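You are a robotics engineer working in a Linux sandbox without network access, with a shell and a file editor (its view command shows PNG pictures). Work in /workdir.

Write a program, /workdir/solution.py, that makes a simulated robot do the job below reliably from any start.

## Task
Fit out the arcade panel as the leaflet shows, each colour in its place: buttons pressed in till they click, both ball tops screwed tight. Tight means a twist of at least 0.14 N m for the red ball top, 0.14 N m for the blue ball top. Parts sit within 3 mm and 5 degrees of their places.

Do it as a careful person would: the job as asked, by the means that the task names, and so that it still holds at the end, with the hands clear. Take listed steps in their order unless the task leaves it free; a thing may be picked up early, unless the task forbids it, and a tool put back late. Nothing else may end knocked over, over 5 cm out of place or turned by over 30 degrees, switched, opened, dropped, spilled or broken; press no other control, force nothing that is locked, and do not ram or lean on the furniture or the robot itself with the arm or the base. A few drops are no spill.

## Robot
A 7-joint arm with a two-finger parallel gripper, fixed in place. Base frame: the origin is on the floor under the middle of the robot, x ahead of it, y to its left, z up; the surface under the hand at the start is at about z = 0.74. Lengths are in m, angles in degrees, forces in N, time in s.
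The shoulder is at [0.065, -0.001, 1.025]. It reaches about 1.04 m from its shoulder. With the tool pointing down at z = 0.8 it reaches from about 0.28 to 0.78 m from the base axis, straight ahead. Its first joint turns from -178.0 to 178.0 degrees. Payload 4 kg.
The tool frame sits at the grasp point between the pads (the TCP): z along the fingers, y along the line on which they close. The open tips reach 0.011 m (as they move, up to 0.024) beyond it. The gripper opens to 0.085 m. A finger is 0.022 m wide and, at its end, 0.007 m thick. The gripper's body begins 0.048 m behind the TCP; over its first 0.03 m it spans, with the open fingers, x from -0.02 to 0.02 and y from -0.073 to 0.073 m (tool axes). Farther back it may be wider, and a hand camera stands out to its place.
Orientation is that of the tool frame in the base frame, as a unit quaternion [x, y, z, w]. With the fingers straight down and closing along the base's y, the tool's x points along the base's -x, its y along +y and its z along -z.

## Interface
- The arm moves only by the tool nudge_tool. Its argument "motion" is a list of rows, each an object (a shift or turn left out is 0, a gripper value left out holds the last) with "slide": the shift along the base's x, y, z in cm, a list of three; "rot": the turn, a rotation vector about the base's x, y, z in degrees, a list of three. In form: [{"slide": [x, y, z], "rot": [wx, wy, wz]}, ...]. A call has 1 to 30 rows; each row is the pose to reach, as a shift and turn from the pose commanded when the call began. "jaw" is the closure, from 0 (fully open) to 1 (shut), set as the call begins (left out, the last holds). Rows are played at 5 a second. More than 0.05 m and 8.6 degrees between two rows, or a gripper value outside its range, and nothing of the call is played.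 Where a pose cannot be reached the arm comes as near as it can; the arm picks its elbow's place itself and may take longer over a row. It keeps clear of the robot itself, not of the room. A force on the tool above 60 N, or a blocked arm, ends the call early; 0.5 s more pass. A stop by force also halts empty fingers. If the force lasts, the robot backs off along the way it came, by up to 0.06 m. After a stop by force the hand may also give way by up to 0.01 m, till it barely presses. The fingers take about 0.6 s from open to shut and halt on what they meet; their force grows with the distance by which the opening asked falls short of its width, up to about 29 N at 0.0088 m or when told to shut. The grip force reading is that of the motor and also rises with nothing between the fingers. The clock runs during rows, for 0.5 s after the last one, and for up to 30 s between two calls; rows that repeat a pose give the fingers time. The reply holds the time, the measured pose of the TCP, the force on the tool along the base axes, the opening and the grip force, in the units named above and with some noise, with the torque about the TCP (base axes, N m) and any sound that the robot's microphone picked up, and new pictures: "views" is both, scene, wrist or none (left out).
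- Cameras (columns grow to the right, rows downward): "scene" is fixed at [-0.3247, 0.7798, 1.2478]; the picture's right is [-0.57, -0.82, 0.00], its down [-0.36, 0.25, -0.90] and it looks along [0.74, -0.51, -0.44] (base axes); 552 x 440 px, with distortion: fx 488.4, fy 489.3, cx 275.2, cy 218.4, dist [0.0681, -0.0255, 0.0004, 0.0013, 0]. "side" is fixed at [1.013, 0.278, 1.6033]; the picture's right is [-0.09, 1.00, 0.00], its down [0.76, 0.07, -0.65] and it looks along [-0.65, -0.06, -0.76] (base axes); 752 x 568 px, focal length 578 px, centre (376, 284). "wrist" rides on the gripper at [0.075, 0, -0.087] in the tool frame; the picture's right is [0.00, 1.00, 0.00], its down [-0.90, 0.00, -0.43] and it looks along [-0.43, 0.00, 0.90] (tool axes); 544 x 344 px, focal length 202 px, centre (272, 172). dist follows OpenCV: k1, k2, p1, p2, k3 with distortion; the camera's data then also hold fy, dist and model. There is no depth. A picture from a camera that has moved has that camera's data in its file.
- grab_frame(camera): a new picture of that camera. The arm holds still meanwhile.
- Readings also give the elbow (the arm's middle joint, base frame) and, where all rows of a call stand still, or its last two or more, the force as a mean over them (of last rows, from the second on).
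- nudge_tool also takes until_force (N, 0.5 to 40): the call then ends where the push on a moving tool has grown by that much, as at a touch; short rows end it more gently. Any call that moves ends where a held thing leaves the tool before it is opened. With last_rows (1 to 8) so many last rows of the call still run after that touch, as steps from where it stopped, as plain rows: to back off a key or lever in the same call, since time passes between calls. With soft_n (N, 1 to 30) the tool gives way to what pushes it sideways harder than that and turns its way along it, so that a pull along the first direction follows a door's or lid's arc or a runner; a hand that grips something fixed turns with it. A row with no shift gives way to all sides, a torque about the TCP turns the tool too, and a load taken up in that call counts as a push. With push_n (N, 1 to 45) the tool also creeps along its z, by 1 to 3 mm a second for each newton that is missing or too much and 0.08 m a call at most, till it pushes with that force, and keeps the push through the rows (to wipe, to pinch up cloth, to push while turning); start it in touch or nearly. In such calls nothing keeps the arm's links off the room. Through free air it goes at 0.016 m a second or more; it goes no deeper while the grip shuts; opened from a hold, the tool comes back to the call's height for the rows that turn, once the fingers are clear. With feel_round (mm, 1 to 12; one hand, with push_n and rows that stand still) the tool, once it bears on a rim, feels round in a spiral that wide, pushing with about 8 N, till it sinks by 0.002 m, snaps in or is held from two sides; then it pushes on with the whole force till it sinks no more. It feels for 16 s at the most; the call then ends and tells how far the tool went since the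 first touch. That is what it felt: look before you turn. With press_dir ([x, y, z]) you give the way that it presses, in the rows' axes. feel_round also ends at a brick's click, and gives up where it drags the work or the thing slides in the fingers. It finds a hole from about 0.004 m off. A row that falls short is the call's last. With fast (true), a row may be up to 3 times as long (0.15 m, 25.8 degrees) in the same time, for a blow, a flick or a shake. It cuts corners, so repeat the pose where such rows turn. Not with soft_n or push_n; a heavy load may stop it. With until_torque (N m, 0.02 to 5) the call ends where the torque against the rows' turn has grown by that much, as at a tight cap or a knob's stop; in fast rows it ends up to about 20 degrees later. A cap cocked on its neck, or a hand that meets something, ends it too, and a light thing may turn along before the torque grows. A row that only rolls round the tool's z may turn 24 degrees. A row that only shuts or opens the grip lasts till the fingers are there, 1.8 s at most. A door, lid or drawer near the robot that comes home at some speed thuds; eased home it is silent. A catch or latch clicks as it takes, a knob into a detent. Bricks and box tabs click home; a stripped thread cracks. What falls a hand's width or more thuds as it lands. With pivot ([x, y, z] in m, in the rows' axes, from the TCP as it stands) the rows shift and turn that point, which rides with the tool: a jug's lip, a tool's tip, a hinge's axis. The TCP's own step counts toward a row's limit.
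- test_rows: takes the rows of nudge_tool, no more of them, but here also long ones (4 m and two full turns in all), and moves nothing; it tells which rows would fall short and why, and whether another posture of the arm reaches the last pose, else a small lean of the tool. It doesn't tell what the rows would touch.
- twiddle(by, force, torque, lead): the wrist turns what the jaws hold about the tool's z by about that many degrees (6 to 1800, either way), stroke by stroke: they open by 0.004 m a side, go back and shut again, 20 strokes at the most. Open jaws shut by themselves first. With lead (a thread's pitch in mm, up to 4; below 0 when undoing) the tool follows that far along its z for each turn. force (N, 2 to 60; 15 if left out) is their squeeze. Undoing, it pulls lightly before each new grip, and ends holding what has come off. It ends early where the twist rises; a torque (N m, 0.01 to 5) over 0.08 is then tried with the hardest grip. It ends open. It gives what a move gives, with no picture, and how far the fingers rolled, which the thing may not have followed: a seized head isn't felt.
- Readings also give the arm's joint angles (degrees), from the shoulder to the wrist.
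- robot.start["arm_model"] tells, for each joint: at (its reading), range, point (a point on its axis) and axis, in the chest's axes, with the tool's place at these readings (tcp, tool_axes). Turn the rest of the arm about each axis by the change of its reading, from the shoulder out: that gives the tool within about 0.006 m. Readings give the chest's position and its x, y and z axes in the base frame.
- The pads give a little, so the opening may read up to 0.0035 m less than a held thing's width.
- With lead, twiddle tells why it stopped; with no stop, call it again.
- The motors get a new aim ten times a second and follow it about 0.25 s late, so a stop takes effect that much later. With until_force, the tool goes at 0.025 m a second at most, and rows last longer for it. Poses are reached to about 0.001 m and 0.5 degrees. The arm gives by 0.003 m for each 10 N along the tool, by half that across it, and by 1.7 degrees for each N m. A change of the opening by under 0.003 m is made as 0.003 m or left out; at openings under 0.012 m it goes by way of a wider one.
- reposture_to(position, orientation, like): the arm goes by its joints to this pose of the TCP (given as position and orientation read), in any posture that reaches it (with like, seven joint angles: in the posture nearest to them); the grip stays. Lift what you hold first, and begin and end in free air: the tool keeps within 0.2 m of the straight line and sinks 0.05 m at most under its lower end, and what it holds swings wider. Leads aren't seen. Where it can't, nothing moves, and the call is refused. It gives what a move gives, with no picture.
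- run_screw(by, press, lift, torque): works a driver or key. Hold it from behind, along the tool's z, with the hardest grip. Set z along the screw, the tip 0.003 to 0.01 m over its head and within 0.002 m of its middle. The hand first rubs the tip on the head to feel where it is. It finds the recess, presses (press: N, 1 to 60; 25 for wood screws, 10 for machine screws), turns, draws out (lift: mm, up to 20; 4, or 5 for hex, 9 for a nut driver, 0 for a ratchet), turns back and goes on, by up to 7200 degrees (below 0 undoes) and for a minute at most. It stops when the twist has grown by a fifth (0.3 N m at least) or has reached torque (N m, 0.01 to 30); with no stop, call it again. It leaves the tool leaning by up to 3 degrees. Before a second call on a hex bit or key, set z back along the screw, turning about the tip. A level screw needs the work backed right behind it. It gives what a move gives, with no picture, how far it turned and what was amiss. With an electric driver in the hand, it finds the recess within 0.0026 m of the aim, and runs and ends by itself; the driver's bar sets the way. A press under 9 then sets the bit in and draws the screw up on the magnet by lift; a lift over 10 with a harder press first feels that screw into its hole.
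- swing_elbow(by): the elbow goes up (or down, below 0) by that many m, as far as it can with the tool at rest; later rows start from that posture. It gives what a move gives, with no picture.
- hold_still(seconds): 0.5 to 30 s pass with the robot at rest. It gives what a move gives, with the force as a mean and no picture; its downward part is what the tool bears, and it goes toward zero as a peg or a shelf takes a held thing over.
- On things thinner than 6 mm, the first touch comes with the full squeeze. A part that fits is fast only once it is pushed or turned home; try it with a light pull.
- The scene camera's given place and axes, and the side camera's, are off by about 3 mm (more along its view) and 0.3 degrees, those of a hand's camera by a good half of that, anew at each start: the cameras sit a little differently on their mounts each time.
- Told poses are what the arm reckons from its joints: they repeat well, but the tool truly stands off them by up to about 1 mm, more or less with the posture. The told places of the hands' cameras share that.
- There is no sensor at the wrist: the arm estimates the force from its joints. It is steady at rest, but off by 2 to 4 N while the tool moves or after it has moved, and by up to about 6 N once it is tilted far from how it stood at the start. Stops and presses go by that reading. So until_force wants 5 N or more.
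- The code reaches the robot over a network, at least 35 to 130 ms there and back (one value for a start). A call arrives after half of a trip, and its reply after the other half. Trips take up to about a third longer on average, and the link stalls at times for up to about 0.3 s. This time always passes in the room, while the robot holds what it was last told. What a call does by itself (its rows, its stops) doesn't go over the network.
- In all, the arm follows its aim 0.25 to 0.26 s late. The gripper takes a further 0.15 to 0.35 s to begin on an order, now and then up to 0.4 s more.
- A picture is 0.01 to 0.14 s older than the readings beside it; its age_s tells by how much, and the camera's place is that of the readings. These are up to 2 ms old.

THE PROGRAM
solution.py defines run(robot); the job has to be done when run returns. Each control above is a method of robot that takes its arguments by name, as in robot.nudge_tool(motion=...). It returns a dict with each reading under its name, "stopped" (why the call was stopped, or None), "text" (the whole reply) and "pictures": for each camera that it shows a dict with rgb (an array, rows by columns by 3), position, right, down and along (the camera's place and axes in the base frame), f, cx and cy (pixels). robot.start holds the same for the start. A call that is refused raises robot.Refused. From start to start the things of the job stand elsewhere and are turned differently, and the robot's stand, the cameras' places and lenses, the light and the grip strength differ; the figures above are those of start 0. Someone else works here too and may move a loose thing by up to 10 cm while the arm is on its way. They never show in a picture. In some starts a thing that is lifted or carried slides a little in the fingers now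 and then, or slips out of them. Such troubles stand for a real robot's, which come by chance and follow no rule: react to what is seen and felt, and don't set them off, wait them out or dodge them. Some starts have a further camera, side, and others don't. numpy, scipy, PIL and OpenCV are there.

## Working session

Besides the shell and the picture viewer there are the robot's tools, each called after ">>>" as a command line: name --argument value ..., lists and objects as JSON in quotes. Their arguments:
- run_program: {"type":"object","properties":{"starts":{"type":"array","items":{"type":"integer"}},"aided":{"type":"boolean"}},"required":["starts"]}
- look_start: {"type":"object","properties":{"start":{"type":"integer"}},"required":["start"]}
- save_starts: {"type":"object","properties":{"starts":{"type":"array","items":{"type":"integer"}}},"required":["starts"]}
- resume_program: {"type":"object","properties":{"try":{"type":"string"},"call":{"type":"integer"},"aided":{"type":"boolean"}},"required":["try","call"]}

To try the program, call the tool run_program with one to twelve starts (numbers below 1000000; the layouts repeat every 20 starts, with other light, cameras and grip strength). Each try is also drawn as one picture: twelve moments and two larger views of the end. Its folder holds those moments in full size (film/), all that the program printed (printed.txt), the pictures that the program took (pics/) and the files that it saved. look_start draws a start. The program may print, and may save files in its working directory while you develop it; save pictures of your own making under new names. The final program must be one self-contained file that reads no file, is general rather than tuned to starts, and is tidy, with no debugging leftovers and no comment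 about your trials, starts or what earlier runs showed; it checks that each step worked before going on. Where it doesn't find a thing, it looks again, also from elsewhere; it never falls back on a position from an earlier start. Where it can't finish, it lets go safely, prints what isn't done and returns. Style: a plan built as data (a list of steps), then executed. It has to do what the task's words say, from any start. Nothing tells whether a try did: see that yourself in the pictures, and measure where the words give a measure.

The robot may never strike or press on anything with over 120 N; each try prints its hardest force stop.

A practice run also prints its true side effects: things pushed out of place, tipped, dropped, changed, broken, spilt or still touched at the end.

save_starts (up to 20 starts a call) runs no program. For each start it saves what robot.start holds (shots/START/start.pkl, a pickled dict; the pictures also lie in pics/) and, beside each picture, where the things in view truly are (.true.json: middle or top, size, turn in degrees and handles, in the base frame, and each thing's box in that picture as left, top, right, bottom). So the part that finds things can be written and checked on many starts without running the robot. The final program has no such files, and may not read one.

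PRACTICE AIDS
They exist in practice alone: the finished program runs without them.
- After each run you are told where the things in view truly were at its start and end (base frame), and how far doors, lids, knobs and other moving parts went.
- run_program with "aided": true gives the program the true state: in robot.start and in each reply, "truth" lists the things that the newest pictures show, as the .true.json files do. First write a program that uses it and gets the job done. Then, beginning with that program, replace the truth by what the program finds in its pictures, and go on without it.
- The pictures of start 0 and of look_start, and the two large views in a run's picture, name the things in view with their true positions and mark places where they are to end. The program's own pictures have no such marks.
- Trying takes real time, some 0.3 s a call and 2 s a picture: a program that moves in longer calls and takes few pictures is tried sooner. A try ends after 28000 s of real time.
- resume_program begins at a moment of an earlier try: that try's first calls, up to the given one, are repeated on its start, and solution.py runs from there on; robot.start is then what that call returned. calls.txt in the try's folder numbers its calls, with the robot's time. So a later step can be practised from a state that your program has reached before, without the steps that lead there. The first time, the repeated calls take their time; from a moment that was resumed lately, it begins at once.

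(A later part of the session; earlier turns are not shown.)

```bash
cd /workdir && ls -la . src dev dev/src_v1 && wc -l src/* && cat src/a_vision.py
```

```text
.:
total 92
drwxr-xr-x  8 agent agent  4096 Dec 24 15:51 .
drwxr-xr-x 22 root  root   4096 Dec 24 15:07 ..
drwxr-xr-x  3 agent agent  4096 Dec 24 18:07 dev
drwxr-xr-x  2 agent agent  4096 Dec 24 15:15 pics
drwxr-xr-x 37 agent agent  4096 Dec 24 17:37 runs
-rw-r--r--  1 agent agent  1043 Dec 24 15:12 sheet.py
drwxr-xr-x 22 agent agent  4096 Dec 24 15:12 shots
-rw-r--r--  1 agent agent 57126 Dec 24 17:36 solution.py
drwxr-xr-x  2 agent agent  4096 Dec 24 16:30 src
drwxr-xr-x  3 agent agent  4096 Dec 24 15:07 start0

dev:
total 160
drwxr-xr-x 3 agent agent 4096 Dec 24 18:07 .
drwxr-xr-x 8 agent agent 4096 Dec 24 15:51 ..
-rw-r--r-- 1 agent agent  659 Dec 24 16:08 across.py
-rw-r--r-- 1 agent agent 3904 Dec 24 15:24 ba.py
-rw-r--r-- 1 agent agent 2916 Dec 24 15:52 base.py
-rwxr-xr-x 1 agent agent  206 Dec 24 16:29 build.sh
-rw-r--r-- 1 agent agent 2029 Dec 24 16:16 cal008.pkl
-rw-r--r-- 1 agent agent  771 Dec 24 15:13 e1.py
-rw-r--r-- 1 agent agent 2088 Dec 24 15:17 e2.py
-rw-r--r-- 1 agent agent 2637 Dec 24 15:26 e3.py
-rw-r--r-- 1 agent agent 3139 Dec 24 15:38 e4.py
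-rw-r--r-- 1 agent agent 1066 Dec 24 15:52 e5.py
-rw-r--r-- 1 agent agent 1157 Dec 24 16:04 e6.py
-rw-r--r-- 1 agent agent 1312 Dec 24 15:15 geo.py
-rw-r--r-- 1 agent agent 1815 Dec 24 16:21 lib.py
-rw-r--r-- 1 agent agent  924 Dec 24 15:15 mont.py
-rw-r--r-- 1 agent agent 3241 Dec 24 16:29 rec.py
-rw-r--r-- 1 agent agent  739 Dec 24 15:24 show.py
drwxr-xr-x 2 agent agent 4096 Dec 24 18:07 src_v1
-rw-r--r-- 1 agent agent  816 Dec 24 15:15 t1.py
-rw-r--r-- 1 agent agent  812 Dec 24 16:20 t10.py
-rw-r--r-- 1 agent agent 1394 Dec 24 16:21 t11.py
-rw-r--r-- 1 agent agent 1051 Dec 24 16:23 t12.py
-rw-r--r-- 1 agent agent 1082 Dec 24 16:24 t13.py
-rw-r--r-- 1 agent agent 1195 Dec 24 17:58 t14.py
-rw-r--r-- 1 agent agent  605 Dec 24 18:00 t15.py
-rw-r--r-- 1 agent agent 1062 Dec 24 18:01 t16.py
-rw-r--r-- 1 agent agent 1845 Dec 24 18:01 t17.py
-rw-r--r-- 1 agent agent 1666 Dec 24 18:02 t18.py
-rw-r--r-- 1 agent agent  690 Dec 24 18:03 t19.py
-rw-r--r-- 1 agent agent 1542 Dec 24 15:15 t2.py
-rw-r--r-- 1 agent agent 1987 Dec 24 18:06 t20.py
-rw-r--r-- 1 agent agent 1950 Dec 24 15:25 t3.py
-rw-r--r-- 1 agent agent 1149 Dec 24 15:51 t4.py
-rw-r--r-- 1 agent agent 1902 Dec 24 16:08 t5.py
-rw-r--r-- 1 agent agent  564 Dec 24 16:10 t6.py
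-rw-r--r-- 1 agent agent 1083 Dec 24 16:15 t7.py
-rw-r--r-- 1 agent agent  755 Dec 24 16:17 t8.py
-rw-r--r-- 1 agent agent 1300 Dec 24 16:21 t9.py
-rw-r--r-- 1 agent agent 2167 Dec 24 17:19 x1.py

dev/src_v1:
total 72
drwxr-xr-x 2 agent agent  4096 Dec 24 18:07 .
drwxr-xr-x 3 agent agent  4096 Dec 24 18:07 ..
-rw-r--r-- 1 agent agent 16325 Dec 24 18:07 a_vision.py
-rw-r--r-- 1 agent agent  6150 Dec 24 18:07 b_panel.py
-rw-r--r-- 1 agent agent  5611 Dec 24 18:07 c_parts.py
-rw-r--r-- 1 agent agent  6458 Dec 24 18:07 d_hand.py
-rw-r--r-- 1 agent agent  9507 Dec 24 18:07 e_bench.py
-rw-r--r-- 1 agent agent 10957 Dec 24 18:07 f_job.py

src:
total 76
drwxr-xr-x 2 agent agent  4096 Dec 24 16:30 .
drwxr-xr-x 8 agent agent  4096 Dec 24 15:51 ..
-rw-r--r-- 1 agent agent 16407 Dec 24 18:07 a_vision.py
-rw-r--r-- 1 agent agent  6150 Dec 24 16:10 b_panel.py
-rw-r--r-- 1 agent agent  6386 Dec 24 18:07 c_parts.py
-rw-r--r-- 1 agent agent  6489 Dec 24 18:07 d_hand.py
-rw-r--r-- 1 agent agent  9507 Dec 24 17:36 e_bench.py
-rw-r--r-- 1 agent agent 10957 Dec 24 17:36 f_job.py
  326 src/a_vision.py
  116 src/b_panel.py
  131 src/c_parts.py
  142 src/d_hand.py
  180 src/e_bench.py
  241 src/f_job.py
 1136 total
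"""Fit out the arcade panel: 13 snap-in buttons, two shaft sleeves, two dust discs, two ball tops.

The panel is found in the pictures and serves as the target on which the wrist camera is calibrated.
The leaflet's steps are then built as a list and executed; each one is checked by sight, feel or sound.
Lengths are in metres and angles in degrees.
"""
from dataclasses import dataclass, replace

import cv2
import numpy as np
from scipy.ndimage import gaussian_filter1d
from scipy.optimize import least_squares
from scipy.spatial.transform import Rotation

MM = 0.001
UP = np.array([0.0, 0.0, 1.0])

# ---------------------------------------------------------------- the kit

# Places on the panel, from its middle: along it (player 1 to player 2) and towards its back.
HOLES = {f"player {player} {row} {column + 1}": np.array([u + shift, v + offset]) * MM
         for player, shift in ((1, 0), (2, 240))
         for row, offset in (("back", 0), ("front", -42))
         for column, (u, v) in enumerate(((-125, 3), (-83, 15), (-41, 9)))}
HOLES["start"] = np.array([0, 63]) * MM
SHAFTS = {"player 1 stick": np.array([-195, -11]) * MM, "player 2 stick": np.array([45, -11]) * MM}
HOLE_RADIUS = 14.8 * MM
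PANEL_OUTLINE = np.array([-239.8, 239.8, -94.0, 95.7]) * MM
RED_STRIPE = np.array([-221.0, -19.4, -81.9, -77.8]) * MM
BLUE_STRIPE = np.array([19.4, 221.0, -81.9, -77.8]) * MM
PANEL_OVER_TABLE = 0.087
PANEL_OVER_BOARD = 0.070
TABLE_HEIGHT = 0.74
SHAFT_HEIGHT = 36 * MM
FULL_OPENING = 0.085

# Outlines of the parts: convex pieces, each a list of (radius, height over the part's foot) in mm.
BALL_RADIUS, BALL_MIDDLE = 17.5, 15.5
SHAPES = {
    "button": [[(13.0, 0.0), (14.6, 2.0), (14.6, 18.0)], [(17.0, 18.0), (17.0, 22.3), (16.3, 23.0)],
               [(13.2, 23.0), (13.2, 26.5), (11.5, 28.0)]],
    "sleeve": [[(7.0, 0.0), (7.0, 29.0)]],
    "disc": [[(20.0, 0.0), (20.0, 2.0)]],
    "ball": [[(BALL_RADIUS * np.cos(a), BALL_MIDDLE + BALL_RADIUS * np.sin(a))
              for a in np.radians(np.arange(-62, 90, 7.5))]],
    "shaft": [[(4.5, 0.0), (4.5, 36.0)]],
    "hole": [[(15.5, 0.0)]],
}
# The rims of the dark band round a button's cap, under the hand: radius, height, and the change of light outwards.
CREASES = {"button": ((16.35, 24.1, 1), (12.7, 26.6, -1))}
WAISTS = {"button": 20.5 * MM, "sleeve": 14.5 * MM, "disc": 1 * MM, "ball": BALL_MIDDLE * MM, "shaft": 18 * MM}
KINDS = {"red": ("button", "ball"), "blue": ("button", "ball"), "yellow": ("button",), "green": ("button",),
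         "purple": ("button",), "orange": ("button",), "white": ("button",), "black": ("sleeve", "disc")}
# Range of hue and least saturation; where that is None, the colour has to be more vivid than the wood.
HUES = {"blue": (200, 250, 0.28), "green": (75, 160, 0.2), "purple": (250, 330, 0.25), "red": (-25, 14, 0.4),
        "yellow": (35, 70, None), "orange": (14, 35, None)}


@dataclass
class Grip:
    """How a part is taken: its width, the openings to come and to let go with, the TCP's height over its waist."""
    width: float
    wide: float
    ajar: float
    depth: float


GRIPS = {"button": Grip(0.034, 0.050, 0.039, 14.5 * MM), "sleeve": Grip(0.0144, 0.035, 0.030, 21.5 * MM),
         "disc": Grip(0.040, 0.056, 0.050, 16 * MM), "ball": Grip(0.0347, 0.052, 0.050, 14.5 * MM)}
# A ball top's thread: its pitch, and the turns from its start to its end.
PITCH, THREAD_TURNS = 1 * MM, 5.5
# The twist in N m that a ball top has to resist: the 0.14 asked for, and a margin for the noise of the reading.
TIGHT_TWIST = 0.19
# Places on the panel with nothing on them.
BARE_SPOTS = ((0.0, -0.045), (0.04, -0.058), (-0.185, -0.058), (-0.19, 0.05), (0.065, 0.055))
# Poses for the first looks: along the panel, towards its back, height over it, and the turn of the hand.
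STOCK_LOOKS = ((0.10, -0.01, 0.09, -90), (0.12, -0.03, 0.09, -30), (0.30, -0.08, 0.15, 0), (0.0, -0.16, 0.15, 0),
               (-0.09, -0.01, 0.09, 45), (-0.06, -0.01, 0.09, 90), (-0.30, -0.08, 0.15, 0))
SEARCH_LOOKS = [(u, v) for u in (-0.5, -0.25, 0.0, 0.25, 0.5) for v in (-0.17, 0.0, 0.14)]
# Where to try next when a part won't go on, in mm along and across the pads.
NUDGES = ((0, 0), (0, 0), (2, 0), (-2, 0), (0, 2), (0, -2), (4, 0), (-4, 0))


def unit(vector):
    vector = np.asarray(vector, float)
    return vector / np.maximum(np.linalg.norm(vector, axis=-1, keepdims=True), 1e-12)


def heading(degrees):
    return np.array([np.cos(np.radians(degrees)), np.sin(np.radians(degrees)), 0.0])


def bearing(vector):
    return float(np.degrees(np.arctan2(vector[1], vector[0])))


def wrap(degrees):
    return (degrees + 180.0) % 360.0 - 180.0


def at_height(point, z):
    return np.array([point[0], point[1], z])


def flat_distance(a, b):
    return float(np.hypot(a[0] - b[0], a[1] - b[1]))


@dataclass
class Panel:
    """The middle of the panel's top face and the direction of its long side."""
    middle: np.ndarray
    yaw: float

    @property
    def top(self):
        return self.middle[2]

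    @property
    def board(self):
        return self.top - PANEL_OVER_BOARD

    def world(self, uv, height=0.0):
        uv = np.asarray(uv, float)
        return self.middle + uv[..., :1] * heading(self.yaw) + uv[..., 1:2] * heading(self.yaw + 90) + height * UP

    def local(self, points):
        offset = np.asarray(points) - self.middle
        return np.stack([offset @ heading(self.yaw), offset @ heading(self.yaw + 90), offset[..., 2]], -1)

    def corners(self, height=0.0):
        return self.world(box(PANEL_OUTLINE[:2], PANEL_OUTLINE[2:], (0,))[:, :2], height)

    def moved(self, change):
        return Panel(self.middle + np.asarray(change[:3]) * MM, self.yaw + change[3])

    def outside_by(self, points):
        """How far points lie beside the panel, seen from above (negative over it)."""
        beyond = np.abs(self.local(points)[..., :2]) - PANEL_OUTLINE[[1, 3]]
        return np.linalg.norm(np.maximum(beyond, 0), axis=-1) + np.minimum(beyond.max(-1), 0)


# ---------------------------------------------------------------- pictures

class View:
    """A picture with its camera. mount corrects the told camera pose (mm and degrees, camera axes)."""

    def __init__(self, picture, mount=np.zeros(6), free=None):
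        self.picture, self.mount = picture, mount
        self.rgb = picture["rgb"]
        left, _, right = np.linalg.svd(np.array([picture["right"], picture["down"], picture["along"]], float))
        told = left @ right
        self.position = np.asarray(picture["position"], float) + told.T @ mount[:3] * MM
        self.axes = Rotation.from_rotvec(mount[3:], degrees=True).as_matrix().T @ told
        self.focal = np.array([picture["f"], picture.get("fy") or picture["f"]])
        self.centre = np.array([picture["cx"], picture["cy"]]) - 0.5
        self.free = np.ones(self.rgb.shape[:2], np.uint8) if free is None else free

    def remounted(self, mount):
        return View(self.picture, mount, self.free)

    def project(self, points):
        seen = (np.asarray(points) - self.position) @ self.axes.T
        xy = np.clip(seen[..., :2] / np.maximum(seen[..., 2:], 1e-3), -30, 30)
        if self.picture.get("dist") is not None:
            square = np.minimum((xy ** 2).sum(-1, keepdims=True), 1.0)
            xy = xy * (1 + self.picture["dist"][0] * square + self.picture["dist"][1] * square ** 2)
        return xy * self.focal + self.centre

    def on_level(self, pixels, z):
        """Where the rays through pixels of the wrist camera meet the level z."""
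        xy = (np.asarray(pixels, float) - self.centre) / self.focal
        rays = np.concatenate([xy, np.ones_like(xy[..., :1])], -1) @ self.axes
        return self.position + rays * ((z - self.position[2]) / np.minimum(rays[..., 2:], -1e-3))

    def colours(self, pixels):
        pixels = np.asarray(pixels, np.float32)
        grid = pixels.reshape(len(pixels), -1, 2)
        found = cv2.remap(self.rgb.astype(np.float32), grid, None, cv2.INTER_CUBIC, borderMode=cv2.BORDER_REPLICATE)
        return found.reshape(pixels.shape[:-1] + (3,))

    def shows(self, pixels, border=3):
        """Which pixels lie in the picture and are not hidden."""
        height, width = self.free.shape
        x, y = np.round(np.moveaxis(np.asarray(pixels), -1, 0)).astype(int)
        inside = (x >= border) & (x < width - border) & (y >= border) & (y < height - border)
        return inside & (self.free[np.clip(y, 0, height - 1), np.clip(x, 0, width - 1)] > 0)

    def cover(self, point_sets, grow=0):
        """A mask of the convex bodies spanned by each set of points."""
        mask = np.zeros_like(self.free)
        for points in point_sets:
            pixels = np.round(self.project(np.reshape(points, (-1, 3)))).astype(np.int32)
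            cv2.fillConvexPoly(mask, cv2.convexHull(pixels), 1)
        return cv2.dilate(mask, np.ones((2 * grow + 1,) * 2, np.uint8))

    def hide(self, point_sets, grow=2):
        self.free &= 1 - self.cover(point_sets, grow)


def find_edges(view, pixels, normals, reach, weights=None):
    """The strongest edge within reach along each normal: its place and its strength.

    weights (one colour direction for each pixel) tell how the colour changes outwards; else any change counts.
    """
    steps = np.arange(-reach - 2, reach + 2.01, 0.25)
    lines = pixels[:, None] + steps[None, :, None] * normals[:, None]
    tangents = normals[:, None, ::-1] * [1, -1]
    profile = sum(view.colours(lines + side * tangents) for side in (-0.8, 0, 0.8)) / 3
    light = profile ** 2 / (2 * np.maximum(profile.mean((1, 2), keepdims=True), 10))
    slope = 4 * gaussian_filter1d(light, 2.4, axis=1, order=1)
    strength = np.linalg.norm(slope, axis=2) / 3 ** 0.5 if weights is None else (slope * weights[:, None]).sum(2)
    best = 8 + (strength * (1 - 0.3 * (steps / reach) ** 2))[:, 8:-8].argmax(1)
    before, peak, after = (strength[np.arange(len(best)), best + k] for k in (-1, 0, 1))
    shift = steps[best] + 0.125 * np.clip((before - after) / np.minimum(before - 2 * peak + after, -1e-6), -2, 2)
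    return pixels + shift[:, None] * normals, np.where((peak >= before) & (peak >= after), peak, 0.0)


def rings(kind, foot, axis=UP, count=48):
    """Points on the rims of a part, as one array for each convex piece."""
    first = unit(np.cross(axis, [1, 0, 0] if abs(axis[0]) < 0.8 else [0, 1, 0]))
    angles = np.linspace(0, 2 * np.pi, count, endpoint=False)[:, None]
    circle = np.cos(angles) * first + np.sin(angles) * np.cross(axis, first)
    return [np.concatenate([foot + (radius * circle + height * axis) * MM for radius, height in piece])
            for piece in SHAPES[kind]]


def silhouette(view, kind, foot, axis=UP, spacing=2.0):
    """Points of a part that lie on its outline in a view, with the outward normals there."""
    pieces = rings(kind, foot, axis)
    flat = [view.project(piece).astype(np.float32) for piece in pieces]
    hulls = [cv2.convexHull(pixels, returnPoints=False).ravel() for pixels in flat]
    points, normals = [], []
    for index, (piece, pixels, hull) in enumerate(zip(pieces, flat, hulls)):
        loop = np.append(hull, hull[0])
        sides = np.diff(pixels[loop], axis=0)
        run = np.concatenate([[0], np.cumsum(np.linalg.norm(sides, axis=1))])
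        marks = np.linspace(0, run[-1], int(np.clip(run[-1] / spacing, 16, 120)), endpoint=False)
        on_piece = np.stack([np.interp(marks, run, piece[loop, k]) for k in range(3)], 1)
        outward = unit(sides[np.clip(np.searchsorted(run, marks, "right") - 1, 0, len(sides) - 1)][:, ::-1] * [1, -1])
        beyond = view.project(on_piece) + 0.7 * outward
        keep = np.ones(len(marks), bool)
        for other in set(range(len(pieces))) - {index}:
            corners = flat[other][hulls[other]]
            along = np.roll(corners, -1, 0) - corners
            offset = beyond[:, None] - corners
            keep &= ~(along[:, 0] * offset[..., 1] - along[:, 1] * offset[..., 0] >= 0).all(1)
        points.append(on_piece[keep])
        normals.append(outward[keep])
    return np.concatenate(points), np.concatenate(normals)


def creases(view, kind, foot, axis):
    """Points on the near side of a part's inner rims, their outward normals, and the colour change across them."""
    near = unit(np.cross(np.cross(axis, view.position - foot), axis))
    angles = np.radians(np.linspace(-75, 75, 25))[:, None]
    outward = np.cos(angles) * near + np.sin(angles) * np.cross(axis, near)
    for radius, height, change in CREASES.get(kind, ()):
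        points = foot + (radius * outward + height * axis) * MM
        along = unit(np.gradient(view.project(points), axis=0))
        yield points, along[:, ::-1] * [-1, 1], np.full((len(points), 3), change / 3)


def fit_outline(views, kind, foot, axis=UP, slides=np.eye(3)[:2], turns=(), reaches=(5, 3, 2), in_hand=False):
    """Shift a part along slides, and turn it about turns, till its outline lies on edges of the views.

    If it is in the hand in the last view, its creases count there too.
    Returns its foot, its axis and, for each view, the share of its outline that has an edge on it (-1 if hidden).
    """
    slides, turns = np.reshape(slides, (-1, 3)), np.reshape(turns, (-1, 3))
    for reach in reaches:
        pivot = foot + axis * WAISTS[kind]
        lines = [(index, *silhouette(view, kind, foot, axis), None) for index, view in enumerate(views)]
        lines += [(len(views) - 1, *line) for line in creases(views[-1], kind, foot, axis) if in_hand]
        found = []
        for index, points, normals, weights in lines:
            view = views[index]
            pixels = view.project(points)
            seen = view.shows(pixels) & view.shows(pixels + 2 * normals)
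            if seen.mean() > 0.3:
                edges, strength = find_edges(view, pixels, normals, reach if weights is None else min(reach, 3), weights)
                moves = [MM * slide for slide in slides] + [np.cross(turn, points - pivot) * 0.05 for turn in turns]
                shifts = [10 * (view.project(points + 0.1 * move) - pixels) for move in moves] + [edges - pixels]
                found.append(np.stack([(shift * normals).sum(1) for shift in shifts]
                                      + [strength > 2.5, np.full(len(points), index)], 1)[seen])
        if not found:
            return foot, axis, np.zeros(len(views))
        found = np.concatenate(found)
        rows, (gaps, strong, source) = found[:, :-3], found[:, -3:].T
        change = np.zeros(rows.shape[1])
        for scale in (reach, reach / 2, 0.6, 0.4, 0.4):
            weight = strong / (1 + ((gaps - rows @ change) / scale) ** 2)
            change = np.linalg.solve(rows.T @ (rows * weight[:, None]) + 0.02 * np.eye(len(change)),
                                     rows.T @ (gaps * weight))
        turn = Rotation.from_rotvec(change[len(slides):] @ turns * 0.05)
        foot = pivot + turn.apply(foot - pivot) + change[:len(slides)] @ slides * MM
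        axis = turn.apply(axis)
    hits = strong * np.exp(-((gaps - rows @ change) / 0.7) ** 2)
    return foot, axis, np.array([hits[source == index].mean() if index in source else -1 for index in range(len(views))])


def tip_reach(opening):
    """How far the fingertips stand beyond the TCP."""
    return (24 - 13 * (opening / FULL_OPENING) ** 2.6) * MM


def box(x, y, z):
    return np.array([(a, b, c) for a in x for b in y for c in z], float)


def finger_bodies(opening):
    """The corners of both fingers' pads and knuckles, in the tool's axes."""
    tip, inner = tip_reach(opening), opening / 2
    pad = np.concatenate([box((-0.011, 0.011), (inner, inner + 0.008), (tip, tip - 0.038)),
                          box((-0.008, 0.008), (inner + 0.014,), (tip - 0.006, tip - 0.038))])
    knuckle = np.concatenate([box((-0.012, 0.012), (inner, inner + 0.014), (tip - 0.033,)),
                              box((-0.018, 0.018), (inner, inner + 0.032), (tip - 0.047, tip - 0.06))])
    return [body * [1, side, 1] for body in (pad, knuckle) for side in (1, -1)]


def wrist_view(picture, position, rotation, opening, mount):
    """A view from the wrist camera, with the gripper masked out."""
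    view = View(picture, mount)
    view.hide([position + rotation.apply(body) for body in finger_bodies(opening)], grow=0)
    view.free[int(view.project(position + rotation.apply([0.0, 0, -0.024]))[1]):] = 0
    return view
```

```bash
cd /workdir && cat src/b_panel.py src/c_parts.py
```

```text
# ---------------------------------------------------------------- finding the panel

def panel_pattern(yaw, cell):
    """How the panel looks from above, in three layers: grey amid wood, the two stripes, the holes."""
    ticks = np.arange(-round(0.29 / cell), round(0.29 / cell) + 1) * cell
    model = Panel(np.zeros(3), yaw)
    points = np.stack([*np.meshgrid(ticks, ticks), np.zeros((len(ticks),) * 2)], -1)
    uv, beside = model.local(points)[..., :2], model.outside_by(points)

    def mean_over(region):
        return region / region.sum()

    def stripe(box):
        along = (uv[..., 0] > box[0]) & (uv[..., 0] < box[1])
        return mean_over(along * np.exp(-0.5 * ((uv[..., 1] - box[2:].mean()) / cell) ** 2))

    to_hole = np.linalg.norm(uv[:, :, None] - np.array(list(HOLES.values())), axis=-1).min(-1)
    return np.stack([mean_over((beside > 0) & (beside < 0.025)) - mean_over(beside < 0),
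                     stripe(RED_STRIPE) - stripe(BLUE_STRIPE),
                     mean_over(abs(to_hole - 0.02) < 0.004) - mean_over(to_hole < 0.013)], -1).astype(np.float32)


def panel_layers(view, grid):
    """The three layers of panel_pattern as a view shows them on a level grid; nil where it shows nothing."""
    pixels = view.project(grid)
    rgb = cv2.GaussianBlur(np.maximum(view.colours(pixels), 1), (0, 0), 0.6)
    warmth = (rgb[..., 0] - rgb[..., 2]) / (rgb.sum(-1) + 20)
    light = np.log(rgb.sum(-1) + 20)
    layers = np.stack([np.clip((warmth - 0.1) * 7, -0.5, 0.5),
                       np.clip((warmth - cv2.medianBlur(warmth, 5)) * 8, -0.8, 0.8),
                       np.clip((light - cv2.GaussianBlur(light, (0, 0), 4)) * 3, -0.8, 0.4)], -1)
    return layers * view.shows(pixels)[..., None]


def guess_panel(views, around, span, levels, cell=4 * MM):
    """The pose, within span of a point and on one of the levels, in which the views look most like the panel."""
    ticks = np.arange(-span - 0.3, span + 0.3, cell)
    x, y = np.meshgrid(around[0] + ticks, around[1] + ticks)
    maps = [sum(panel_layers(view, np.stack([x, y, np.full_like(x, z)], -1)) for view in views) for z in levels]

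    def best_of(yaws):
        found = []
        for yaw in yaws:
            pattern = panel_pattern(yaw, cell)
            for z, layers in zip(levels, maps):
                _, score, _, corner = cv2.minMaxLoc(cv2.matchTemplate(layers.astype(np.float32), pattern, cv2.TM_CCORR))
                column, row = np.array(corner) + len(pattern) // 2
                found.append((score, Panel(np.array([x[row, column], y[row, column], z]), yaw)))
        return max(found, key=lambda entry: entry[0])[1]

    return best_of(best_of(np.arange(-180, 180, 4.0)).yaw + np.arange(-3, 3.1, 0.75))


def panel_edges():
    """Edges on the panel's top: places, outward normals, the colour change across them, and the side to see
    them from (a wall lies next to the rim of a hole or of the panel, and blurs it from the other side)."""
    edges = []
    for centre in HOLES.values():
        for angle in range(0, 360, 15):
            normal = heading(angle)[:2]
            edges.append((centre + HOLE_RADIUS * normal, normal, (0.33, 0.33, 0.33), -1))
    for (left, right, front, back), change, side, counts in (
            (RED_STRIPE, (-1, 0, 0), 0, (25, 2)), (BLUE_STRIPE, (0, 0, -1), 0, (25, 2)),
            (PANEL_OUTLINE, (1, 0, -1), 1, (50, 20))):
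        for share in (np.arange(counts[0]) + 0.5) / counts[0]:
            edges += [((left + share * (right - left), v), (0, sign), change, side) for v, sign in ((front, -1), (back, 1))]
        for share in (np.arange(counts[1]) + 0.5) / counts[1]:
            edges += [((u, front + share * (back - front)), (sign, 0), change, side) for u, sign in ((left, -1), (right, 1))]
    return [np.array(column, float) for column in zip(*edges)]


def match_panel_edges(view, panel, reach):
    """The panel's edges as found in a view: places on the panel, pixels, normals, and how many were due."""
    places, outward, changes, sides = panel_edges()
    points = panel.world(places)
    pixels = view.project(points)
    along = unit(view.project(panel.world(places + 0.1 * MM * outward[:, ::-1] * [1, -1])) - pixels)
    normals = along[:, ::-1] * [1, -1]
    normals *= np.sign(((view.project(panel.world(places + 0.1 * MM * outward)) - pixels) * normals).sum(1))[:, None]
    facing = ((points - view.position) * (panel.world(places + outward) - points)).sum(1)
    due = view.shows(pixels, border=6) & (facing * sides >= 0)
    if not due.any():
        return places[due], pixels[due], normals[due], 0
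    found, strength = find_edges(view, pixels[due], normals[due], reach, changes[due])
    clear = strength > 3
    return places[due][clear], found[clear], normals[due][clear], int(due.sum())


def fit_panel(views, panel, freedom, mount_freedom=(0,) * 6, reaches=(8, 4, 2, 2)):
    """Move the panel (x, y, z in mm, yaw) and the camera's mount till the panel's edges match in all views.

    The freedoms tell by how much each figure may be off. Returns the panel, the mount and the share that matches.
    """
    freedom = np.concatenate([freedom, mount_freedom])
    change, share = np.zeros(10), 0.0

    def posed(figures):
        shift = figures * freedom
        return panel.moved(shift[:4]), [view.remounted(view.mount + shift[4:]) for view in views]

    for reach in reaches:
        moved, cameras = posed(change)
        matches = [match_panel_edges(view, moved, reach) for view in cameras]

        def gaps(figures):
            trial, trial_cameras = posed(figures)
            return np.concatenate([((view.project(trial.world(places)) - pixels) * normals).sum(1)
                                   for view, (places, pixels, normals, _) in zip(trial_cameras, matches)])

        change = least_squares(lambda figures: np.append(gaps(figures), 0.7 * figures), change,
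                               loss="soft_l1", f_scale=0.15 * reach, max_nfev=20).x
        share = float((np.abs(gaps(change)) < 0.8).sum() / max(sum(match[3] for match in matches), 40))
    moved, cameras = posed(change)
    return moved, cameras[0].mount, share


# ---------------------------------------------------------------- finding the parts

@dataclass(eq=False)
class Part:
    """A part by the middle of its foot and the axis from there to its head; sure, if seen from several sides."""
    kind: str
    colour: str
    foot: np.ndarray
    axis: np.ndarray
    match: float = 0.0
    sure: bool = False

    @property
    def name(self):
        return f"{self.colour} {self.kind}"

    @property
    def waist(self):
        """The middle of its widest part, where the fingers take it."""
        return self.foot + self.axis * WAISTS[self.kind]

    @property
    def upright(self):
        return self.axis[2] > np.cos(np.radians(12))

    def bodies(self):
        return rings(self.kind, self.foot, self.axis, count=24)

    def lowest(self):
        return min(body[:, 2].min() for body in self.bodies())

    def highest(self):
        return max(body[:, 2].max() for body in self.bodies())


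def stances(kind):
    """The axes that a part can have at rest."""
    if kind == "button":
        return [UP, -UP] + [unit(heading(turn) + 0.15 * UP) for turn in range(0, 360, 20)]
    if kind == "sleeve":
        return [UP] + [heading(turn) for turn in range(0, 180, 15)]
    return [UP]


def white_balance(view, panel):
    """The gains that make the panel's top grey."""
    uv = box(np.linspace(-0.2, 0.2, 60), np.linspace(-0.072, -0.06, 4), (0,))[:, :2]
    grey = np.median(view.colours(view.project(panel.world(uv))), axis=0)
    return grey.mean() / grey


def colour_masks(view, panel, gains):
    """A mask for each colour of the kit, and masks of the panel's top, of the wood, and of all beside the panel."""
    balanced = cv2.GaussianBlur((view.rgb * gains / 255).astype(np.float32), (0, 0), 0.7)
    hue, saturation, value = cv2.split(cv2.cvtColor(balanced, cv2.COLOR_RGB2HSV))
    hue = (hue + 30) % 360 - 30
    top = (cv2.erode(view.cover([panel.corners()]), disk(3)) & view.free) > 0
    beside = view.cover([[panel.corners(), panel.corners(-PANEL_OVER_BOARD)]], grow=1) < view.free
    wood = beside & (abs(hue - 33) < 8) & (abs(saturation - 0.45) < 0.2) & (value > 0.15)

    def light_of(surface):
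        usual = np.median(value[surface]) if surface.any() else 0.4
        sums = [cv2.blur(np.float32(layer), (61, 61)) for layer in (surface * value.clip(0.6 * usual, 1.4 * usual), surface)]
        return (sums[0] + 0.01 * usual) / (sums[1] + 0.01)

    light = value / np.where(top, light_of(top), light_of(wood))
    vivid = saturation > (np.median(saturation[wood]) if wood.sum() > 3000 else 0.46) + 0.13
    masks = {colour: (hue >= low) & (hue < high) & (saturation > least if least else vivid & (light > 0.6))
             for colour, (low, high, least) in HUES.items()}
    masks["white"] = (saturation < 0.27) & (light > np.where(top, 1.5, 0.8))
    masks["black"] = np.where(top, light < 0.8, (light < 0.55) | (saturation < 0.33))
    return {colour: np.uint8(mask & (top | beside) & (light > 0.2) ** (colour != "black"))
            for colour, mask in masks.items()}, top, wood, beside


def disk(size):
    return cv2.getStructuringElement(cv2.MORPH_ELLIPSE, (int(size) // 2 * 2 + 1,) * 2)


def find_spots(view, panel, gains):
    """The patches of a part's colour and size in a view, each as a rough Part."""
    masks, top, wood, beside = colour_masks(view, panel, gains)
    scale = view.focal[0] / (view.position[2] - panel.board)
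    taken, spots = np.zeros_like(view.free), []
    for colour, mask in masks.items():
        closed = cv2.morphologyEx(mask & (1 - taken), cv2.MORPH_CLOSE, disk(3))
        for contour in cv2.findContours(closed, cv2.RETR_CCOMP, cv2.CHAIN_APPROX_NONE)[0]:
            if cv2.contourArea(contour) < (0.035 * scale) ** 2:
                cv2.drawContours(closed, [contour], -1, 1, -1)
        solid = cv2.morphologyEx(closed, cv2.MORPH_OPEN, disk(max(3, 0.008 * scale)))
        for contour in cv2.findContours(solid, cv2.RETR_EXTERNAL, cv2.CHAIN_APPROX_NONE)[0]:
            blob = cv2.fillConvexPoly(np.zeros_like(solid), cv2.convexHull(contour), 1)
            pixels = np.argwhere(blob)[:, ::-1]
            level = panel.top if top[blob > 0].mean() > 0.5 else panel.board
            outline = view.on_level(contour[:, 0], level + 18 * MM)
            width, length = sorted(cv2.minAreaRect(np.float32(outline[:, :2] / MM))[1])
            around = cv2.dilate(blob, disk(0.024 * scale)) > cv2.dilate(blob, disk(0.008 * scale))
            on_ground = (around & (top | wood)).sum() > 0.6 * (around & (top | beside)).sum()
            if on_ground and (7 if colour == "black" else 17) < width < 55 and 10 < length < 80:
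                kind = "button" if colour != "black" else "disc" if width > 26 else "sleeve"
                waist = view.on_level(pixels.mean(0), level + 18 * MM)
                spots.append(Part(kind, colour, waist - WAISTS[kind] * UP, UP))
                taken |= cv2.dilate(blob, disk(0.014 * scale))
    return spots


def recognise(views, spot, kinds, fallen=False):
    """Fit each of the kinds to a spot, standing and perhaps fallen over; the best match comes first."""
    fits = []
    for kind in kinds:
        for axis in stances(kind) if fallen else [UP]:
            foot, axis, shares = fit_outline(views, kind, spot.waist - axis * WAISTS[kind], axis, np.eye(3),
                                             [UP] if abs(axis[2]) < 0.5 else [], (5, 3, 2, 2))
            fits.append(Part(kind, spot.colour, foot, axis, float(np.mean(shares[shares >= 0]))))
    return sorted(fits, key=lambda part: -part.match)


def fit_in_hand(view, part, rotation):
    """Where a held part is now: it may have slid along the pads, and swung round the line between them."""
    across, line, down = rotation.apply(np.eye(3))
    fits = []
    for slide in (0, 4, 8, -4):
        for swing in (0,) if part.kind == "ball" else (0, -12, 12):
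            axis = Rotation.from_rotvec(swing * line, degrees=True).apply(part.axis)
            foot = part.waist + slide * MM * down - axis * WAISTS[part.kind]
            foot, axis, shares = fit_outline([view], part.kind, foot, axis, [across, line, down],
                                             [] if part.kind == "ball" else [line], (3, 2, 2), in_hand=True)
            fits.append(replace(part, foot=foot, axis=axis, match=shares[0]))
    return max(fits, key=lambda fit: fit.match)
```

```bash
cd /workdir && cat src/d_hand.py src/e_bench.py
```

```text
# ---------------------------------------------------------------- the hand

class Setback(Exception):
    """A step went wrong and has to be begun again."""


class Impasse(Exception):
    """The job cannot go on."""


def pointing(yaw, tilt=0.0):
    """The tool pointing down with its camera looking towards yaw; tilt swings the fingers that way."""
    return Rotation.from_euler("ZY", [yaw, -tilt], degrees=True) * Rotation.from_quat([0, 1, 0, 0])


def easy_yaw(position):
    """The yaw at which the last joint is in the middle of its range."""
    return bearing(position) - 180


def hand_points(opening):
    """Points all over the hand and its camera, in the tool's axes."""
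    fingers = [(body[:, None] * share + body * (1 - share)).reshape(-1, 3)
               for body in finger_bodies(opening) for share in (0.25, 0.5)]
    palm = box(np.linspace(-0.02, 0.02, 5), np.linspace(-0.073, 0.073, 15), (-0.048, -0.078))
    wrist = np.array([0.045 * heading(turn) - depth * UP for turn in range(0, 360, 15) for depth in (0.07, 0.11, 0.16, 0.22)])
    camera = box(np.linspace(0.04, 0.1, 7), np.linspace(-0.045, 0.045, 9), (-0.07, -0.11))
    return np.unique(np.round(np.concatenate(fingers + [palm, wrist, camera]), 4), axis=0)


class Hand:
    """Moves the tool and keeps track of the pose that was commanded."""

    def __init__(self, robot):
        self.robot = robot
        self.mount = np.zeros(6)
        self.sounds = []
        self.take_over(robot.start)

    @property
    def measured(self):
        return np.array(self.reading["position"], float), Rotation.from_quat(self.reading["orientation"])

    @property
    def opening(self):
        return self.reading["opening"]

    @property
    def rotation(self):
        return pointing(self.yaw, self.tilt)

    def measured_yaw(self):
        """The yaw, counted on without a jump over the whole range of the last joint."""
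        position, rotation = self.measured
        near = easy_yaw(position) + self.reading["joint angles"][6]
        return near + wrap(bearing(rotation.apply([0, 1, 0])) - 90 - near)

    def note(self, reading):
        self.reading = reading
        if reading.get("heard"):
            self.sounds.append(str(reading["heard"]))

    def take_over(self, reading):
        """Go on from the pose that a reading gives."""
        self.note(reading)
        self.position, rotation = self.measured
        self.yaw = self.measured_yaw()
        fingers = rotation.apply(UP)
        self.tilt = float(np.degrees(np.arctan2(fingers @ heading(self.yaw), -fingers[2])))
        self.commanded = rotation

    def move(self, position=None, yaw=None, tilt=None, step=0.045, rest=0, opening=None, **options):
        """Go straight to a pose. Returns whether the tool got there without a stop."""
        start = np.array([*self.position, self.yaw, self.tilt])
        goal = np.array([*(self.position if position is None else position),
                         self.yaw if yaw is None else yaw, self.tilt if tilt is None else tilt])
        count = int(max(np.ceil(np.linalg.norm((goal - start)[:3]) / step), np.ceil(abs(goal - start)[3:].sum() / 8), 1))
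        poses = list(np.linspace(start, goal, count + 1)[1:]) + [goal] * rest
        if opening is not None:
            options["jaw"] = float(np.clip(1 - opening / FULL_OPENING, 0, 1))
        while poses:
            size = 21 if abs(goal - start)[3:].sum() > 160 else 30
            if not self.play(poses[:size], options):
                return False
            poses = poses[size:]
        return True

    def play(self, poses, options):
        rows = [{"slide": ((pose[:3] - self.position) * 100).tolist(),
                 "rot": (pointing(*pose[3:]) * self.commanded.inv()).as_rotvec(degrees=True).tolist()} for pose in poses]
        reading = self.robot.nudge_tool(motion=rows, **options)
        self.note(reading)
        reached, way = self.measured[0], unit(poses[-1][:3] - self.position)
        if reading["stopped"] and "as was asked" in reading["stopped"]:
            self.position = self.position + way * ((reached - self.position) @ way)
            return False
        if reading["stopped"] or any(key.startswith("out of reach") for key in reading):
            self.take_over(reading)
            return False
        self.position, (self.yaw, self.tilt) = poses[-1][:3], poses[-1][3:]
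        self.commanded = self.rotation
        if np.array_equal(poses[-1], poses[-2:][0]) and len(poses) > 1 and np.linalg.norm(reached - self.position) > 1.5 * MM:
            self.position = reached
        return True

    def go(self, *pose, **options):
        """A move through free air, which has to get there."""
        if not self.move(*pose, **options):
            raise Setback(f"a move ended early ({(self.reading['stopped'] or 'out of reach').split(';')[0]})")

    def lower(self, z, force=6, step=5 * MM):
        """Go down to a height, or till something bears against the tool. Returns whether nothing did."""
        return self.move(at_height(self.position, z), step=step, until_force=force)

    def roll(self, yaw):
        """Turn about the tool's own axis."""
        angles = np.linspace(0, self.yaw - yaw, int(abs(self.yaw - yaw) / 14) + 2)[1:]
        self.note(self.robot.nudge_tool(motion=[{"rot": self.commanded.apply(angle * UP).tolist()} for angle in angles]))
        if self.reading["stopped"]:
            self.take_over(self.reading)
            raise Setback("a turn of the wrist ended early")
        self.commanded = self.commanded * Rotation.from_rotvec(angles[-1] * UP, degrees=True)
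        self.yaw = yaw

    def set_opening(self, opening):
        self.move(opening=opening, rest=1)

    def reposture(self, position, yaw):
        """Go to a pose high over the table, with the elbow up and the wrist joints near their middles."""
        like = [bearing(position), 25.0, 0.0, 75.0, 0.0, 80.0, float(yaw - easy_yaw(position))]
        try:
            self.take_over(self.robot.reposture_to(position=position.tolist(), like=like,
                                                   orientation=pointing(yaw).as_quat().tolist()))
        except self.robot.Refused:
            self.move(at_height(self.position, max(position[2], self.position[2])))
        self.move(position, yaw, 0.0, rest=1)

    def view(self):
        picture = self.robot.grab_frame(camera="wrist")["pictures"]["wrist"]
        return wrist_view(picture, *self.measured, self.opening, self.mount)


# ---------------------------------------------------------------- the bench

class Bench:
    """What is known of the panel and the parts, and the looks that keep it up to date."""

    def __init__(self, robot):
        self.robot = robot
        self.hand = Hand(robot)
        self.panel = None
        self.gains = np.ones(3)
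        self.loose = []
        self.fitted = []

    @property
    def home_yaw(self):
        """The yaw square to the panel with the camera on the side away from the robot."""
        easy = easy_yaw(self.panel.middle)
        return easy + wrap(2 * (self.panel.yaw - 90 - easy)) / 2

    @property
    def travel_height(self):
        tallest = max([self.panel.top + SHAFT_HEIGHT] + [part.highest() for part in self.fitted])
        return tallest + 50 * MM

    def shafts(self):
        return [Part("shaft", "grey", self.panel.world(place), UP) for place in SHAFTS.values()]

    def look(self, held=None):
        """A view from the wrist in which the shafts, the fitted parts and a held part are masked out."""
        view = self.hand.view()
        for part in self.shafts() + self.fitted + ([held] if held else []):
            view.hide([body[body[:, 2] > self.panel.top - 1 * MM] for body in part.bodies()[part.kind == "button":]]
                      if part is not held else part.bodies())
        return view

    def travel(self, position, yaw, **options):
        """Go up clear of everything on the bench, then over to a pose."""
        hand = self.hand
        if hand.position[2] < self.travel_height - 2 * MM:
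            hand.go(at_height(hand.position, self.travel_height))
        hand.go(position, yaw, 0.0, rest=1, **options)

    def look_at(self, point, height, yaw, **options):
        """Bring the camera nearly over a point, with the TCP at a height, and look."""
        ahead = 0.075 - 0.15 * (height + 0.087 - point[2])
        self.travel(at_height(point + ahead * heading(yaw), height), yaw, **options)
        return self.look()

    # ---- the panel

    def find_panel(self):
        """Find the panel roughly in the pictures at hand, and make sure of it from above."""
        hand, level = self.hand, TABLE_HEIGHT + PANEL_OVER_TABLE
        pictures = self.robot.start["pictures"]
        views = [View(picture) for camera, picture in pictures.items() if camera != "wrist"]
        views.append(wrist_view(pictures["wrist"], *hand.measured, hand.opening, hand.mount))
        for lookout in (None, 0, 50, -50, 100, -100):
            if lookout is not None:
                hand.reposture(at_height(0.45 * heading(lookout), level + 0.35), lookout - 180)
                views = [view for view in views if view.mount is hand.mount] + [hand.view()]
            self.panel = guess_panel(views, (0.1, 0.0), 0.8, [level])
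            if not 0.25 < np.hypot(*self.panel.middle[:2]) < 0.8:
                continue
            hand.reposture(self.panel.middle + 0.05 * heading(self.home_yaw) + 0.24 * UP, self.home_yaw)
            view = hand.view()
            guess = guess_panel([view], self.panel.middle, 0.1, level + np.arange(-0.03, 0.031, 0.015))
            self.panel, _, share = fit_panel([view], guess, (10, 10, 15, 2))
            if share > 0.5:
                return view
            views.append(view)
        raise Impasse("the panel was not found")

    def touch_panel(self):
        """The height of the panel's top, felt with the shut fingertips."""
        hand, reach = self.hand, tip_reach(0.0)
        self.travel(at_height(self.panel.world(BARE_SPOT), self.travel_height), self.home_yaw, opening=0.0)
        for _ in range(3):
            hand.go(at_height(hand.position, self.panel.top + reach + 12 * MM))
            hand.lower(self.panel.top + reach - 12 * MM, force=5, step=1.5 * MM)
            top = hand.measured[0][2] - reach
            if abs(top - self.panel.top) < 10 * MM:
                return top
        raise Impasse("the panel's top was not felt where it was seen")

    def take_stock(self):
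        """Find the panel, calibrate the wrist camera on it, and find the parts around it."""
        overview = self.find_panel()
        self.gains = white_balance(overview, self.panel)
        top, home = self.touch_panel(), self.home_yaw
        side = np.sign(heading(self.panel.yaw) @ heading(home + 90))
        views = []
        for u, v, height, turn in STOCK_LOOKS:
            self.travel(self.panel.world((side * u, v), height), home + turn, opening=0.05)
            views.append(self.look())
        lift = (top - self.panel.top) / MM
        views = [view.remounted(np.array([0, 0.43, -0.9, 0, 0, 0]) * lift) for view in [overview] + views]
        self.panel, self.hand.mount, share = fit_panel(views, self.panel.moved((0, 0, lift, 0)), (5, 5, 0, 1),
                                                       (2, 2, 2, 0.3, 0.3, 0.3))
        if share < 0.45:
            raise Impasse("the camera could not be calibrated on the panel")
        views = [view.remounted(self.hand.mount) for view in views]
        for view in views:
            self.note_parts(view, views)

    def follow_panel(self, view):
        """Refine the panel's place by a view from nearby."""
        panel, _, share = fit_panel([view], self.panel, (0.5, 0.5, 0, 0.03), reaches=(4, 2))
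        return panel if share > 0.4 else self.panel

    # ---- the loose parts

    def beside_panel(self, view, part):
        """The view without the panel where that can hide the part."""
        view = View(view.picture, view.mount, view.free.copy())
        if part.waist[2] < self.panel.top:
            view.hide([self.panel.corners()], grow=1)
        return view

    def spots(self, view):
        view = View(view.picture, view.mount, view.free.copy())
        taken = [part.foot for part in self.fitted]
        view.hide([rings("hole", self.panel.world(place))[0] for place in HOLES.values()
                   if all(flat_distance(foot, self.panel.world(place)) > 0.01 for foot in taken)], grow=1)
        return [spot for spot in find_spots(view, self.panel, self.gains) if unit(view.position - spot.waist)[2] > 0.6]

    def note_parts(self, view, views=None):
        """Add the parts that a view shows and that aren't known yet."""
        for spot in self.spots(view):
            if any(part.colour == spot.colour and flat_distance(part.waist, spot.waist) < 0.02 for part in self.loose):
                continue
            fits = recognise([self.beside_panel(other, spot) for other in views or [view]], spot, KINDS[spot.colour])
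            if fits[0].match < (0.4 if spot.colour in ('black', 'white') else 0.15):
                continue
            part = fits[0] if views and np.linalg.norm(fits[0].waist - spot.waist) < 0.025 else spot
            part.odds = {fit.kind: fit.match - np.mean([other.match for other in fits]) for fit in fits}
            self.loose.append(part)

    def candidates(self, step):
        """The loose parts that may serve for a step, the likeliest first; of equals, the nearest."""
        goal = self.panel.world(step.place)
        parts = [part for part in self.loose if part.colour == step.colour and step.kind in part.odds]
        return sorted(parts, key=lambda part: 0.15 * flat_distance(part.waist, goal) - min(part.odds[step.kind], 0.03))

    def search(self, step, near=None):
        """Look over the bench, nearest places first, till a part for a step shows."""
        places = [self.panel.world(place) for place in SEARCH_LOOKS]
        near = self.hand.position if near is None else near
        for place in [at_height(near, self.panel.top)] + sorted(places, key=lambda place: flat_distance(place, near)):
            try:
                self.note_parts(self.look_at(place, self.panel.top + 0.2, self.home_yaw))
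            except Setback:
                continue
            if self.candidates(step):
                return
        raise Impasse(f"no {step.colour} {step.kind} is to be seen")

    # ---- room for the hand

    def room(self, position, yaw, opening, leave_out=None, tilt=0.0):
        """The least gap between the hand in a pose and the panel, the parts and the leaflet behind the panel."""
        points = position + pointing(yaw, tilt).apply(hand_points(opening))
        gaps = [np.maximum(self.panel.outside_by(points), points[:, 2] - self.panel.top + 0.01).min(),
                (0.13 + 0.5 * (points[:, 2] - self.panel.board) - self.panel.local(points)[:, 1]).min()]
        for part in self.loose + self.fitted + self.shafts():
            if part is not leave_out and flat_distance(part.waist, position) < 0.25:
                for body in part.bodies():
                    middle = body.mean(0)
                    radius = np.linalg.norm(body[:, :2] - middle[:2], axis=1).max()
                    gaps.append(np.maximum(np.linalg.norm(points[:, :2] - middle[:2], axis=1) - radius,
                                           points[:, 2] - body[:, 2].max()).min())
        return min(gaps)

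    def roomy_yaw(self, position, opening, leave_out=None, yaws=None):
        """The yaw that leaves the hand most room at a place, with as little turning as may be."""
        yaws = self.home_yaw + np.arange(-165, 166, 15) if yaws is None else yaws
        yaws = [yaw for yaw in yaws if abs(yaw - easy_yaw(position)) < 135]
        return max(yaws, key=lambda yaw: min(self.room(position, yaw, opening, leave_out), 8 * MM)
                   - 0.004 * MM * (abs(yaw - self.hand.yaw) + 2 * abs(yaw - self.home_yaw)))
```

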